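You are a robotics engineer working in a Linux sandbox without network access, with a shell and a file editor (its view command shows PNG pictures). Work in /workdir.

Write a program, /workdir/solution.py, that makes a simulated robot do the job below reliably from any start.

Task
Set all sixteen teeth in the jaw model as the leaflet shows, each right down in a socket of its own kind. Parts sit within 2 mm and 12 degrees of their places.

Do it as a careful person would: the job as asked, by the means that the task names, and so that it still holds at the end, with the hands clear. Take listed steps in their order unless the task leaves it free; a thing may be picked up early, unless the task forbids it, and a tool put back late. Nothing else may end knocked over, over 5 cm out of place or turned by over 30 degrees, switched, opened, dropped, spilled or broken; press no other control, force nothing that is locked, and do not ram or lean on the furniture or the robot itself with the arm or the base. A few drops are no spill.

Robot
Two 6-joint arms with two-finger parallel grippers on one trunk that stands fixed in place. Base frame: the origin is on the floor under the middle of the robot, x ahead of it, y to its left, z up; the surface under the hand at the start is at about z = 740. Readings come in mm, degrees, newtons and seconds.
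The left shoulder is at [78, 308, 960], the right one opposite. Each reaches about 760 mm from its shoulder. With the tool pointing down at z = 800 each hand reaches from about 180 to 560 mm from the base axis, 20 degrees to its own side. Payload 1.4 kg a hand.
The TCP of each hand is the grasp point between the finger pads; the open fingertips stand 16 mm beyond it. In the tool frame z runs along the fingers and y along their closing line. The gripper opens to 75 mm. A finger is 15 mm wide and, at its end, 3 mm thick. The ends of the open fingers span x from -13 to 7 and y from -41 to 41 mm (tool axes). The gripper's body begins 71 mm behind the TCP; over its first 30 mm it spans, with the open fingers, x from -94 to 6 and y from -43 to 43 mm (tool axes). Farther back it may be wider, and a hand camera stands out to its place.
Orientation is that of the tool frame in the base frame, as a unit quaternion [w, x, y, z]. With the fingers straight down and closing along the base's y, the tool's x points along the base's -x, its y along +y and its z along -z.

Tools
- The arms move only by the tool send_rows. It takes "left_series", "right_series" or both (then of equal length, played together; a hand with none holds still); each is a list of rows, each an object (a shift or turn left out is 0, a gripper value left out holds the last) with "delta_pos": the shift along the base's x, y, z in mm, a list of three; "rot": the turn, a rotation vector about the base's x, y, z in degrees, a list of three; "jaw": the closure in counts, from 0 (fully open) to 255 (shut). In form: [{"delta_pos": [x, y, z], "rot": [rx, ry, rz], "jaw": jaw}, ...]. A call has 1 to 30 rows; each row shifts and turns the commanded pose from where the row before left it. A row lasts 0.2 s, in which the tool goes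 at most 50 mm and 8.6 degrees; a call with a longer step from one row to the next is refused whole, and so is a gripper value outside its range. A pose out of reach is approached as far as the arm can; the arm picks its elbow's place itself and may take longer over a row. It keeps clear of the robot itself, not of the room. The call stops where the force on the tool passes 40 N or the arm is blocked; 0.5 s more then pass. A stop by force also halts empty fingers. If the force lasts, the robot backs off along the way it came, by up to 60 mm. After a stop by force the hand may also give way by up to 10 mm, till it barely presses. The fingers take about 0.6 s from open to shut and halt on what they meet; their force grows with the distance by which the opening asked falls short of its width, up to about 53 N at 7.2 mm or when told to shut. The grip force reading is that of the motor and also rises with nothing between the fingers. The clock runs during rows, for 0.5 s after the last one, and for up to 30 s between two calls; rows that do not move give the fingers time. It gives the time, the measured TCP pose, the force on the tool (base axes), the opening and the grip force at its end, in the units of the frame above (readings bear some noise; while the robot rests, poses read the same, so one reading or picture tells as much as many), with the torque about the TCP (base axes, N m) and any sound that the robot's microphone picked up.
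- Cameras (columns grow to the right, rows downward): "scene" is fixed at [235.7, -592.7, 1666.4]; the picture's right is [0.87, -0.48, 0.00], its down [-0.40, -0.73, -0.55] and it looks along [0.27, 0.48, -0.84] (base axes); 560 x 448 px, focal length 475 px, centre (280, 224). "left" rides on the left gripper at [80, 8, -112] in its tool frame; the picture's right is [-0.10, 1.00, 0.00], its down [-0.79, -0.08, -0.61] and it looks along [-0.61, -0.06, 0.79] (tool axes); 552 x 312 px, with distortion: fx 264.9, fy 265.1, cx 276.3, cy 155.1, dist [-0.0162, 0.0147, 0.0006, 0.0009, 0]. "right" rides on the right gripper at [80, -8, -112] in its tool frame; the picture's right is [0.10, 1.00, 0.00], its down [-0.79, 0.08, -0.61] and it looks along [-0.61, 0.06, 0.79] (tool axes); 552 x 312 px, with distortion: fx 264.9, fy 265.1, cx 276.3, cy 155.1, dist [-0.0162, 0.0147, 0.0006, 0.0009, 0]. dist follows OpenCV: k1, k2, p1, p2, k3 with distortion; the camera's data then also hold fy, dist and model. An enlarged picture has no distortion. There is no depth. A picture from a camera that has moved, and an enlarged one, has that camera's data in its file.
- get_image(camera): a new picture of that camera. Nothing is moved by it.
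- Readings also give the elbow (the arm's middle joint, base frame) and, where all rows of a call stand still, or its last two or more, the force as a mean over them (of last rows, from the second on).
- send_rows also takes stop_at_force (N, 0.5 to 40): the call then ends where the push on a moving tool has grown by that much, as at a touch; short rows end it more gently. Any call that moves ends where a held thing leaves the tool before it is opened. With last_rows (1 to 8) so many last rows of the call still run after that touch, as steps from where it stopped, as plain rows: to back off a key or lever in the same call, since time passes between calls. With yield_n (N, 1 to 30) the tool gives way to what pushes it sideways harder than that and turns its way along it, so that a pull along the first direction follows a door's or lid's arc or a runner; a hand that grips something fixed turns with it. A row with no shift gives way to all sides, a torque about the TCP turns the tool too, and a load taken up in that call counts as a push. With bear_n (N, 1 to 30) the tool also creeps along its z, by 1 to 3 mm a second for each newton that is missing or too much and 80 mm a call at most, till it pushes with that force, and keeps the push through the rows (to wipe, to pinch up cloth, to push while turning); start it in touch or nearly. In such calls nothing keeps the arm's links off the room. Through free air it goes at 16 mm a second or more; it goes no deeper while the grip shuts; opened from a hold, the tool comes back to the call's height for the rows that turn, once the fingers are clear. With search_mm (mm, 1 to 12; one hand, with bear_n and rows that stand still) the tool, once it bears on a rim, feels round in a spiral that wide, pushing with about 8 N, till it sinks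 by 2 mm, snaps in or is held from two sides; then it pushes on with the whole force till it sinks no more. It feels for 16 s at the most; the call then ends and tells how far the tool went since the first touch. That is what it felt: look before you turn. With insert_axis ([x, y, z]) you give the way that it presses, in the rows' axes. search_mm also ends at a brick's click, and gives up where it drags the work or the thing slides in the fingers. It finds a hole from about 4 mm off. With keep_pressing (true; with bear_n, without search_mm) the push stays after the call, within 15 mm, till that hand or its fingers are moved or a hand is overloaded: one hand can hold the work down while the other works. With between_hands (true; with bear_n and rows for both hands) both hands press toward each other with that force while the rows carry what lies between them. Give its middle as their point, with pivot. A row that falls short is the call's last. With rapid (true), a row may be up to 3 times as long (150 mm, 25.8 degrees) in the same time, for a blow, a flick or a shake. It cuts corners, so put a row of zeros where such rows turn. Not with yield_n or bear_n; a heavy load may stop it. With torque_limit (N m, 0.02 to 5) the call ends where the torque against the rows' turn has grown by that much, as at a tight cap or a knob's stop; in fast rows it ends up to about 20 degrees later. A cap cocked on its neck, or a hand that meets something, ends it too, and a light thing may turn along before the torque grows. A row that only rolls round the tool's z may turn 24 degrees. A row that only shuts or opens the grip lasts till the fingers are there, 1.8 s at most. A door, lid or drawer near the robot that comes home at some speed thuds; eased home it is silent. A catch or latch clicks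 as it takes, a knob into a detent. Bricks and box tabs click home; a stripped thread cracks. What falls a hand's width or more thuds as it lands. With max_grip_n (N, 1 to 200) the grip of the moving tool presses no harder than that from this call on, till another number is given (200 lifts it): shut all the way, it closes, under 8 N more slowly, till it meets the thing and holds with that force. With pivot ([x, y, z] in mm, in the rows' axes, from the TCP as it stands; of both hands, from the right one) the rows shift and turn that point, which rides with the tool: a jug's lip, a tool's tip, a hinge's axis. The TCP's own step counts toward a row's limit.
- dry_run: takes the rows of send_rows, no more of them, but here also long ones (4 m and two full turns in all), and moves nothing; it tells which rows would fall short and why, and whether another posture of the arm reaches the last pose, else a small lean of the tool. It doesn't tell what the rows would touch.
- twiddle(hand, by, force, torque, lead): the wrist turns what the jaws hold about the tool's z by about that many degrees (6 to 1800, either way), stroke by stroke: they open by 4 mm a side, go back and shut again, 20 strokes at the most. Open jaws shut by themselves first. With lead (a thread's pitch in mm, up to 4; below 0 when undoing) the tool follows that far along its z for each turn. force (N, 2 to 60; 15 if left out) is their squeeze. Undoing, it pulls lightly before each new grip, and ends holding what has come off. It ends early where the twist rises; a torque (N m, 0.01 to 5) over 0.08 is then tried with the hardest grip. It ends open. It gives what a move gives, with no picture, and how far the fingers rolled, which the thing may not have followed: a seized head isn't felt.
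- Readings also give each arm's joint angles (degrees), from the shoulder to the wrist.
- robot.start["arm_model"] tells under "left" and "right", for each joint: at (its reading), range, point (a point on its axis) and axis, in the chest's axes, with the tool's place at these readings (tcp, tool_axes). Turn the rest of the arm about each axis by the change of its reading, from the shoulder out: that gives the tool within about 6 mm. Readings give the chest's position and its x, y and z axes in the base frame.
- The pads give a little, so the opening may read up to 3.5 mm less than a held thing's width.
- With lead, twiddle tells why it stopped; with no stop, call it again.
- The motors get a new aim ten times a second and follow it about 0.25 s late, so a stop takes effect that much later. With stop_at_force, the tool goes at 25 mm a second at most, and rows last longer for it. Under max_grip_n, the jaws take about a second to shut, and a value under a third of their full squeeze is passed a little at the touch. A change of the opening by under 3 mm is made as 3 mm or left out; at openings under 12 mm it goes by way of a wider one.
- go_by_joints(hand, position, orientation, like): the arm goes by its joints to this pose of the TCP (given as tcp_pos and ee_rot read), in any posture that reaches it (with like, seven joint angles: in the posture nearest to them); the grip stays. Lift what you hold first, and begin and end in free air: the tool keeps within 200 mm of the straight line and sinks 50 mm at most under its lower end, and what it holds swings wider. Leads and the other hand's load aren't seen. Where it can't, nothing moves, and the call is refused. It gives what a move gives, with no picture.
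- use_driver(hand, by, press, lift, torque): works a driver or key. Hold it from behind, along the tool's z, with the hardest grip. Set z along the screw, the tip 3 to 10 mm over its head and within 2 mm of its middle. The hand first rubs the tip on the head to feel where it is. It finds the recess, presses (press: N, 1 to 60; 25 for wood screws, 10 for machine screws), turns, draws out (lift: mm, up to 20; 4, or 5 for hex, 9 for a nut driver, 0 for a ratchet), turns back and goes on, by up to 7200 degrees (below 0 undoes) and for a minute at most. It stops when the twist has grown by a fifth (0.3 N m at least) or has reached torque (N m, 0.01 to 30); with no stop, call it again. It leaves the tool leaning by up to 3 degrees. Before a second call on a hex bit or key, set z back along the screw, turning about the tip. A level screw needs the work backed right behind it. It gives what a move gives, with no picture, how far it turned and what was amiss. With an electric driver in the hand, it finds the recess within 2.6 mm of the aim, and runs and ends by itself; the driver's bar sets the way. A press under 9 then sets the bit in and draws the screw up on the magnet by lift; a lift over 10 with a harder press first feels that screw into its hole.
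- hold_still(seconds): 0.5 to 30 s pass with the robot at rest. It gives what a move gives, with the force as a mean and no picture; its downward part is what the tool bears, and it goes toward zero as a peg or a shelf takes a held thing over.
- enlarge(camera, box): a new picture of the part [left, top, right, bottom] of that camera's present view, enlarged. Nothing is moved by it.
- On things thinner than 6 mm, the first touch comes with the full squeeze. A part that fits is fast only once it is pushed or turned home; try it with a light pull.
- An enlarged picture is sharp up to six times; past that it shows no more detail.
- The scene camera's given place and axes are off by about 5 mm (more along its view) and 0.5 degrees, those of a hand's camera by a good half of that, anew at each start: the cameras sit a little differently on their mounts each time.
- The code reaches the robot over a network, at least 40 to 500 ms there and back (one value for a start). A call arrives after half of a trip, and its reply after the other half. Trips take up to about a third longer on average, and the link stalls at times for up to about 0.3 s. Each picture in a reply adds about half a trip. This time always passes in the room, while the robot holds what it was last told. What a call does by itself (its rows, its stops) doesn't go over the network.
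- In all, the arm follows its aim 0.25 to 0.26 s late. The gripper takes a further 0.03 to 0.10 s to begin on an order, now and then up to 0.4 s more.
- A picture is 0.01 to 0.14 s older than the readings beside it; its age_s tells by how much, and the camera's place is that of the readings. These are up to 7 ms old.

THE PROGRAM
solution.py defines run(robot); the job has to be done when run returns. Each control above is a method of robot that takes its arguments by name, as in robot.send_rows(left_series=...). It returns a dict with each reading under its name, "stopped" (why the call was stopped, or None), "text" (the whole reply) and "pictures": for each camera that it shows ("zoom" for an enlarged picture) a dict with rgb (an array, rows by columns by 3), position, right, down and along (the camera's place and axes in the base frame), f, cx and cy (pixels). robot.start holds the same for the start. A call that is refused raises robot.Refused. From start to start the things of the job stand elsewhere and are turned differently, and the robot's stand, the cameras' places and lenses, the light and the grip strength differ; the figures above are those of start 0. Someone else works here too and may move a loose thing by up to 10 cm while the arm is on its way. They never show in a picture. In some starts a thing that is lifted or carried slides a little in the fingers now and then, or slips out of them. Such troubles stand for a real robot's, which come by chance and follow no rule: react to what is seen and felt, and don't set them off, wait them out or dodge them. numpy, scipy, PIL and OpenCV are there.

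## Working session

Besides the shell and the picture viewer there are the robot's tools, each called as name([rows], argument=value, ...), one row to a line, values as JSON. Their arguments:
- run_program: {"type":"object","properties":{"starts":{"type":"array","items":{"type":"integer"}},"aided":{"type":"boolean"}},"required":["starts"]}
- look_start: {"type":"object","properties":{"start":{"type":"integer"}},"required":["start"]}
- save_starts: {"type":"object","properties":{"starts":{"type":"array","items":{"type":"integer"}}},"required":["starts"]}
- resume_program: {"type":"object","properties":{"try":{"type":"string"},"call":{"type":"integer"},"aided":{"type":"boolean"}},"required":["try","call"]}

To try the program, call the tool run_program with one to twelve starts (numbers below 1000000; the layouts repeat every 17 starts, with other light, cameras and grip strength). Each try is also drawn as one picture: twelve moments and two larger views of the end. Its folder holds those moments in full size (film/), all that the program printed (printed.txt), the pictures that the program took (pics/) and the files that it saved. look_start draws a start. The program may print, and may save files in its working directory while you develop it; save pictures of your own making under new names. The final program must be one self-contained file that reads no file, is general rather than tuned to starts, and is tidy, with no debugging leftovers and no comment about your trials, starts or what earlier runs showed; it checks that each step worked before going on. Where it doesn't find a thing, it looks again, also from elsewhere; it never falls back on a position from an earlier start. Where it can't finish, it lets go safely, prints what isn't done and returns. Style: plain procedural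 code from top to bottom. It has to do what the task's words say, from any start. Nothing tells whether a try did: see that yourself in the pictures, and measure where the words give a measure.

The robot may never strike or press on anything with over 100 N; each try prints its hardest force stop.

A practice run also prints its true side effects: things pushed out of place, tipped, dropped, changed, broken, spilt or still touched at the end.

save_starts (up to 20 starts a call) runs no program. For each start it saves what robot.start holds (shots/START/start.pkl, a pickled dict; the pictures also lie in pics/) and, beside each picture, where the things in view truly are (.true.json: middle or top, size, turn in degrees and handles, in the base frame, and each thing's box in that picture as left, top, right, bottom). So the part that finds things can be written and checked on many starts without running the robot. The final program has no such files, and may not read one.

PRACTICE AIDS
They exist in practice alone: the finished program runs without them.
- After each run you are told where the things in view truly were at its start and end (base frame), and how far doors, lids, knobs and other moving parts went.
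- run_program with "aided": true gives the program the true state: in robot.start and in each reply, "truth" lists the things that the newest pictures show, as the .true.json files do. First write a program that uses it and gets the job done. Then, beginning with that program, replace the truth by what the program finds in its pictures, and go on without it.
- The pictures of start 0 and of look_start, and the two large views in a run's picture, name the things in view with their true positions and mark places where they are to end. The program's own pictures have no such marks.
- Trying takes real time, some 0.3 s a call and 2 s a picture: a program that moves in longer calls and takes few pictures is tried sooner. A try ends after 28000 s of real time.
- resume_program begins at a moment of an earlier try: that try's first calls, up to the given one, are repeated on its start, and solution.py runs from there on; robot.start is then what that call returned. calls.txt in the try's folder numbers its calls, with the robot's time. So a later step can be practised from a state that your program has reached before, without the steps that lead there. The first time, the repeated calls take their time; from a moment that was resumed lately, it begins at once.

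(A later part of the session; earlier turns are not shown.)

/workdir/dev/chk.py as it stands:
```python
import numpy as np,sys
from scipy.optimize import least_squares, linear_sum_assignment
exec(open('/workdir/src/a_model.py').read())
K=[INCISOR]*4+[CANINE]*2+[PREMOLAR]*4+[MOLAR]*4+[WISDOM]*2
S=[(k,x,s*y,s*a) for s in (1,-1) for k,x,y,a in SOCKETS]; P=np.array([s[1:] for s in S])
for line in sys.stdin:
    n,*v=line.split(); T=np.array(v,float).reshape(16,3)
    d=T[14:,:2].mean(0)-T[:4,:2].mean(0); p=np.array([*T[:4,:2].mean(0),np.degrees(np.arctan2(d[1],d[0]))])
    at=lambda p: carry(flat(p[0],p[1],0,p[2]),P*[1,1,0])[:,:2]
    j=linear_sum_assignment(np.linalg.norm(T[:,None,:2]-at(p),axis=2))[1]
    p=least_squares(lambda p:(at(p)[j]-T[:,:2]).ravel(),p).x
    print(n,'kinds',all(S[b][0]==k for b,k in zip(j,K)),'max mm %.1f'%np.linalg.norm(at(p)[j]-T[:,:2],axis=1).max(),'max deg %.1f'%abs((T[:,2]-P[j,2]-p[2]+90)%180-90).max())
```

```bash
cd /workdir && python3 dev/chk.py <<'EOF'
11901 496 21 60 488 -20 94 492 -40 111 489 1 78 512 38 -148 505 -59 -43 535 49 -159 525 -73 149 547 -84 -24 557 57 -164 587 64 -169 610 -107 -17 575 -95 -20 623 70 -171 642 -116 163 657 75 -172
11903 502 -85 51 488 -144 -78 487 -123 -96 492 -103 -111 498 -165 -51 520 -71 -156 567 -59 5 515 -182 141 534 -196 148 544 -63 12 635 -57 -1 593 -230 -27 561 -212 151 598 -57 2 668 -58 179 623 -244 -25
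11905 494 55 85 495 34 -80 502 15 -62 499 76 67 518 -3 -35 513 94 40 533 108 29 539 -14 156 561 -23 -17 555 118 22 584 129 18 627 -38 -11 591 -31 -13 619 139 16 660 -44 -10 651 148 15
11907 473 153 -102 477 111 -69 487 93 -51 472 132 -84 505 79 -25 483 173 -129 501 191 40 520 205 32 552 67 174 529 72 -13 546 221 29 583 66 178 620 65 0 579 238 26 609 252 26 654 66 1
11908 496 -31 54 484 -71 88 486 -92 107 487 -50 -107 498 -112 133 514 -16 -151 536 -7 -163 517 -127 145 537 -140 -29 560 -1 10 627 6 -176 598 -169 -23 564 -154 -25 590 3 -174 629 -181 159 660 8 -177
11911 482 149 76 484 107 -71 480 128 -87 493 89 -54 512 74 -26 493 169 49 511 185 38 535 66 -16 558 60 -8 531 199 30 558 214 27 589 58 -4 626 55 -2 591 230 24 659 54 -2 622 244 24
11912 493 4 -98 499 -37 115 493 -17 -82 499 24 -115 514 42 -142 513 -55 142 535 54 25 534 -68 153 556 -78 160 557 63 19 622 81 -167 585 -87 164 621 -96 167 586 72 -165 653 -104 167 655 89 13
161803 497 -69 -110 495 -110 -79 493 -89 -94 507 -50 -127 505 -130 -50 525 -36 -154 572 -23 7 523 -147 141 542 -161 148 548 -28 14 640 -19 1 603 -193 154 570 -176 153 602 -21 3 633 -206 155 673 -19 1
301029 511 -39 -104 512 -80 -71 508 -59 -88 518 -19 -121 535 -3 -148 524 -99 136 557 7 20 544 -114 150 565 -126 154 580 14 13 610 20 -170 627 -151 161 593 -138 158 647 26 7 659 -162 161 680 29 7
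434294 493 3 -99 499 -38 115 493 -17 -84 499 23 -116 514 41 -142 513 -55 142 535 54 26 534 -68 153 556 -78 160 557 63 17 622 81 -167 585 -87 164 621 -97 166 586 72 -165 654 -104 167 655 88 12
707106 496 -31 55 484 -71 89 486 -92 106 487 -50 -107 498 -112 133 514 -16 -152 537 -7 -163 517 -128 145 537 -141 -28 560 -1 11 627 6 -176 598 -169 -22 565 -154 -25 590 3 -174 629 -182 160 660 8 -174
866025 482 149 76 480 128 -87 484 108 -71 494 89 -54 512 74 -27 493 169 49 511 186 37 535 66 -15 558 61 -9 531 199 31 557 214 27 588 57 -4 625 56 -2 591 230 24 659 54 -2 621 243 24
EOF
cmp solution.py dev/final_f.py && cmp solution.py runs/047_start707106/solution.py && echo same; python3 -m pyflakes solution.py 2>/dev/null; grep -n -i -E "open\(|pickle|truth|start [0-9]|trial|debug|earlier" solution.py; grep -n "print(" solution.py
```

```text
11901 kinds True max mm 0.9 max deg 1.6
11903 kinds True max mm 1.0 max deg 1.4
11905 kinds True max mm 0.8 max deg 0.6
11907 kinds True max mm 0.9 max deg 1.2
11908 kinds True max mm 0.7 max deg 0.7
11911 kinds True max mm 0.9 max deg 1.2
11912 kinds True max mm 0.7 max deg 1.4
161803 kinds True max mm 0.9 max deg 3.0
301029 kinds True max mm 0.7 max deg 2.6
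434294 kinds True max mm 0.7 max deg 2.4
707106 kinds True max mm 0.8 max deg 2.9
866025 kinds True max mm 0.8 max deg 1.2
same
1453:            print(f'{hole.kind}: it has to be gripped anew')
1485:                    print(f'{kind}: the tooth is not to be found')
1491:                print(f'{kind}: no hand can bring the tooth to a socket')
1494:            print(f'{kind}: {trouble}')
1532:            print('Stopped:', trouble)
1534:    print('Not set: ' + ', '.join(missing) if missing else 'All sixteen teeth are set.')
```

View /workdir/runs/047_start707106/film.png

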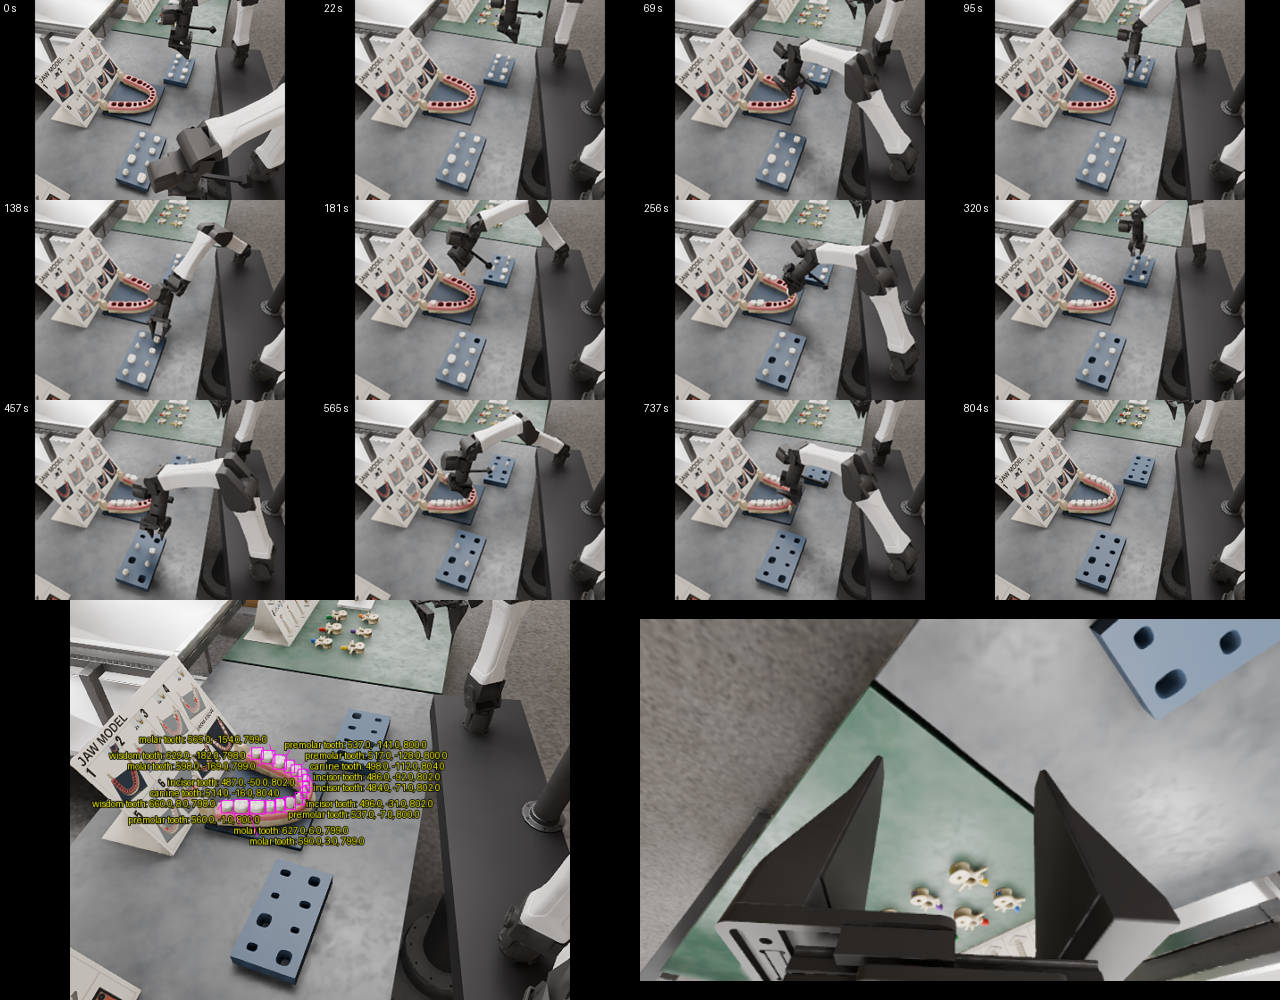

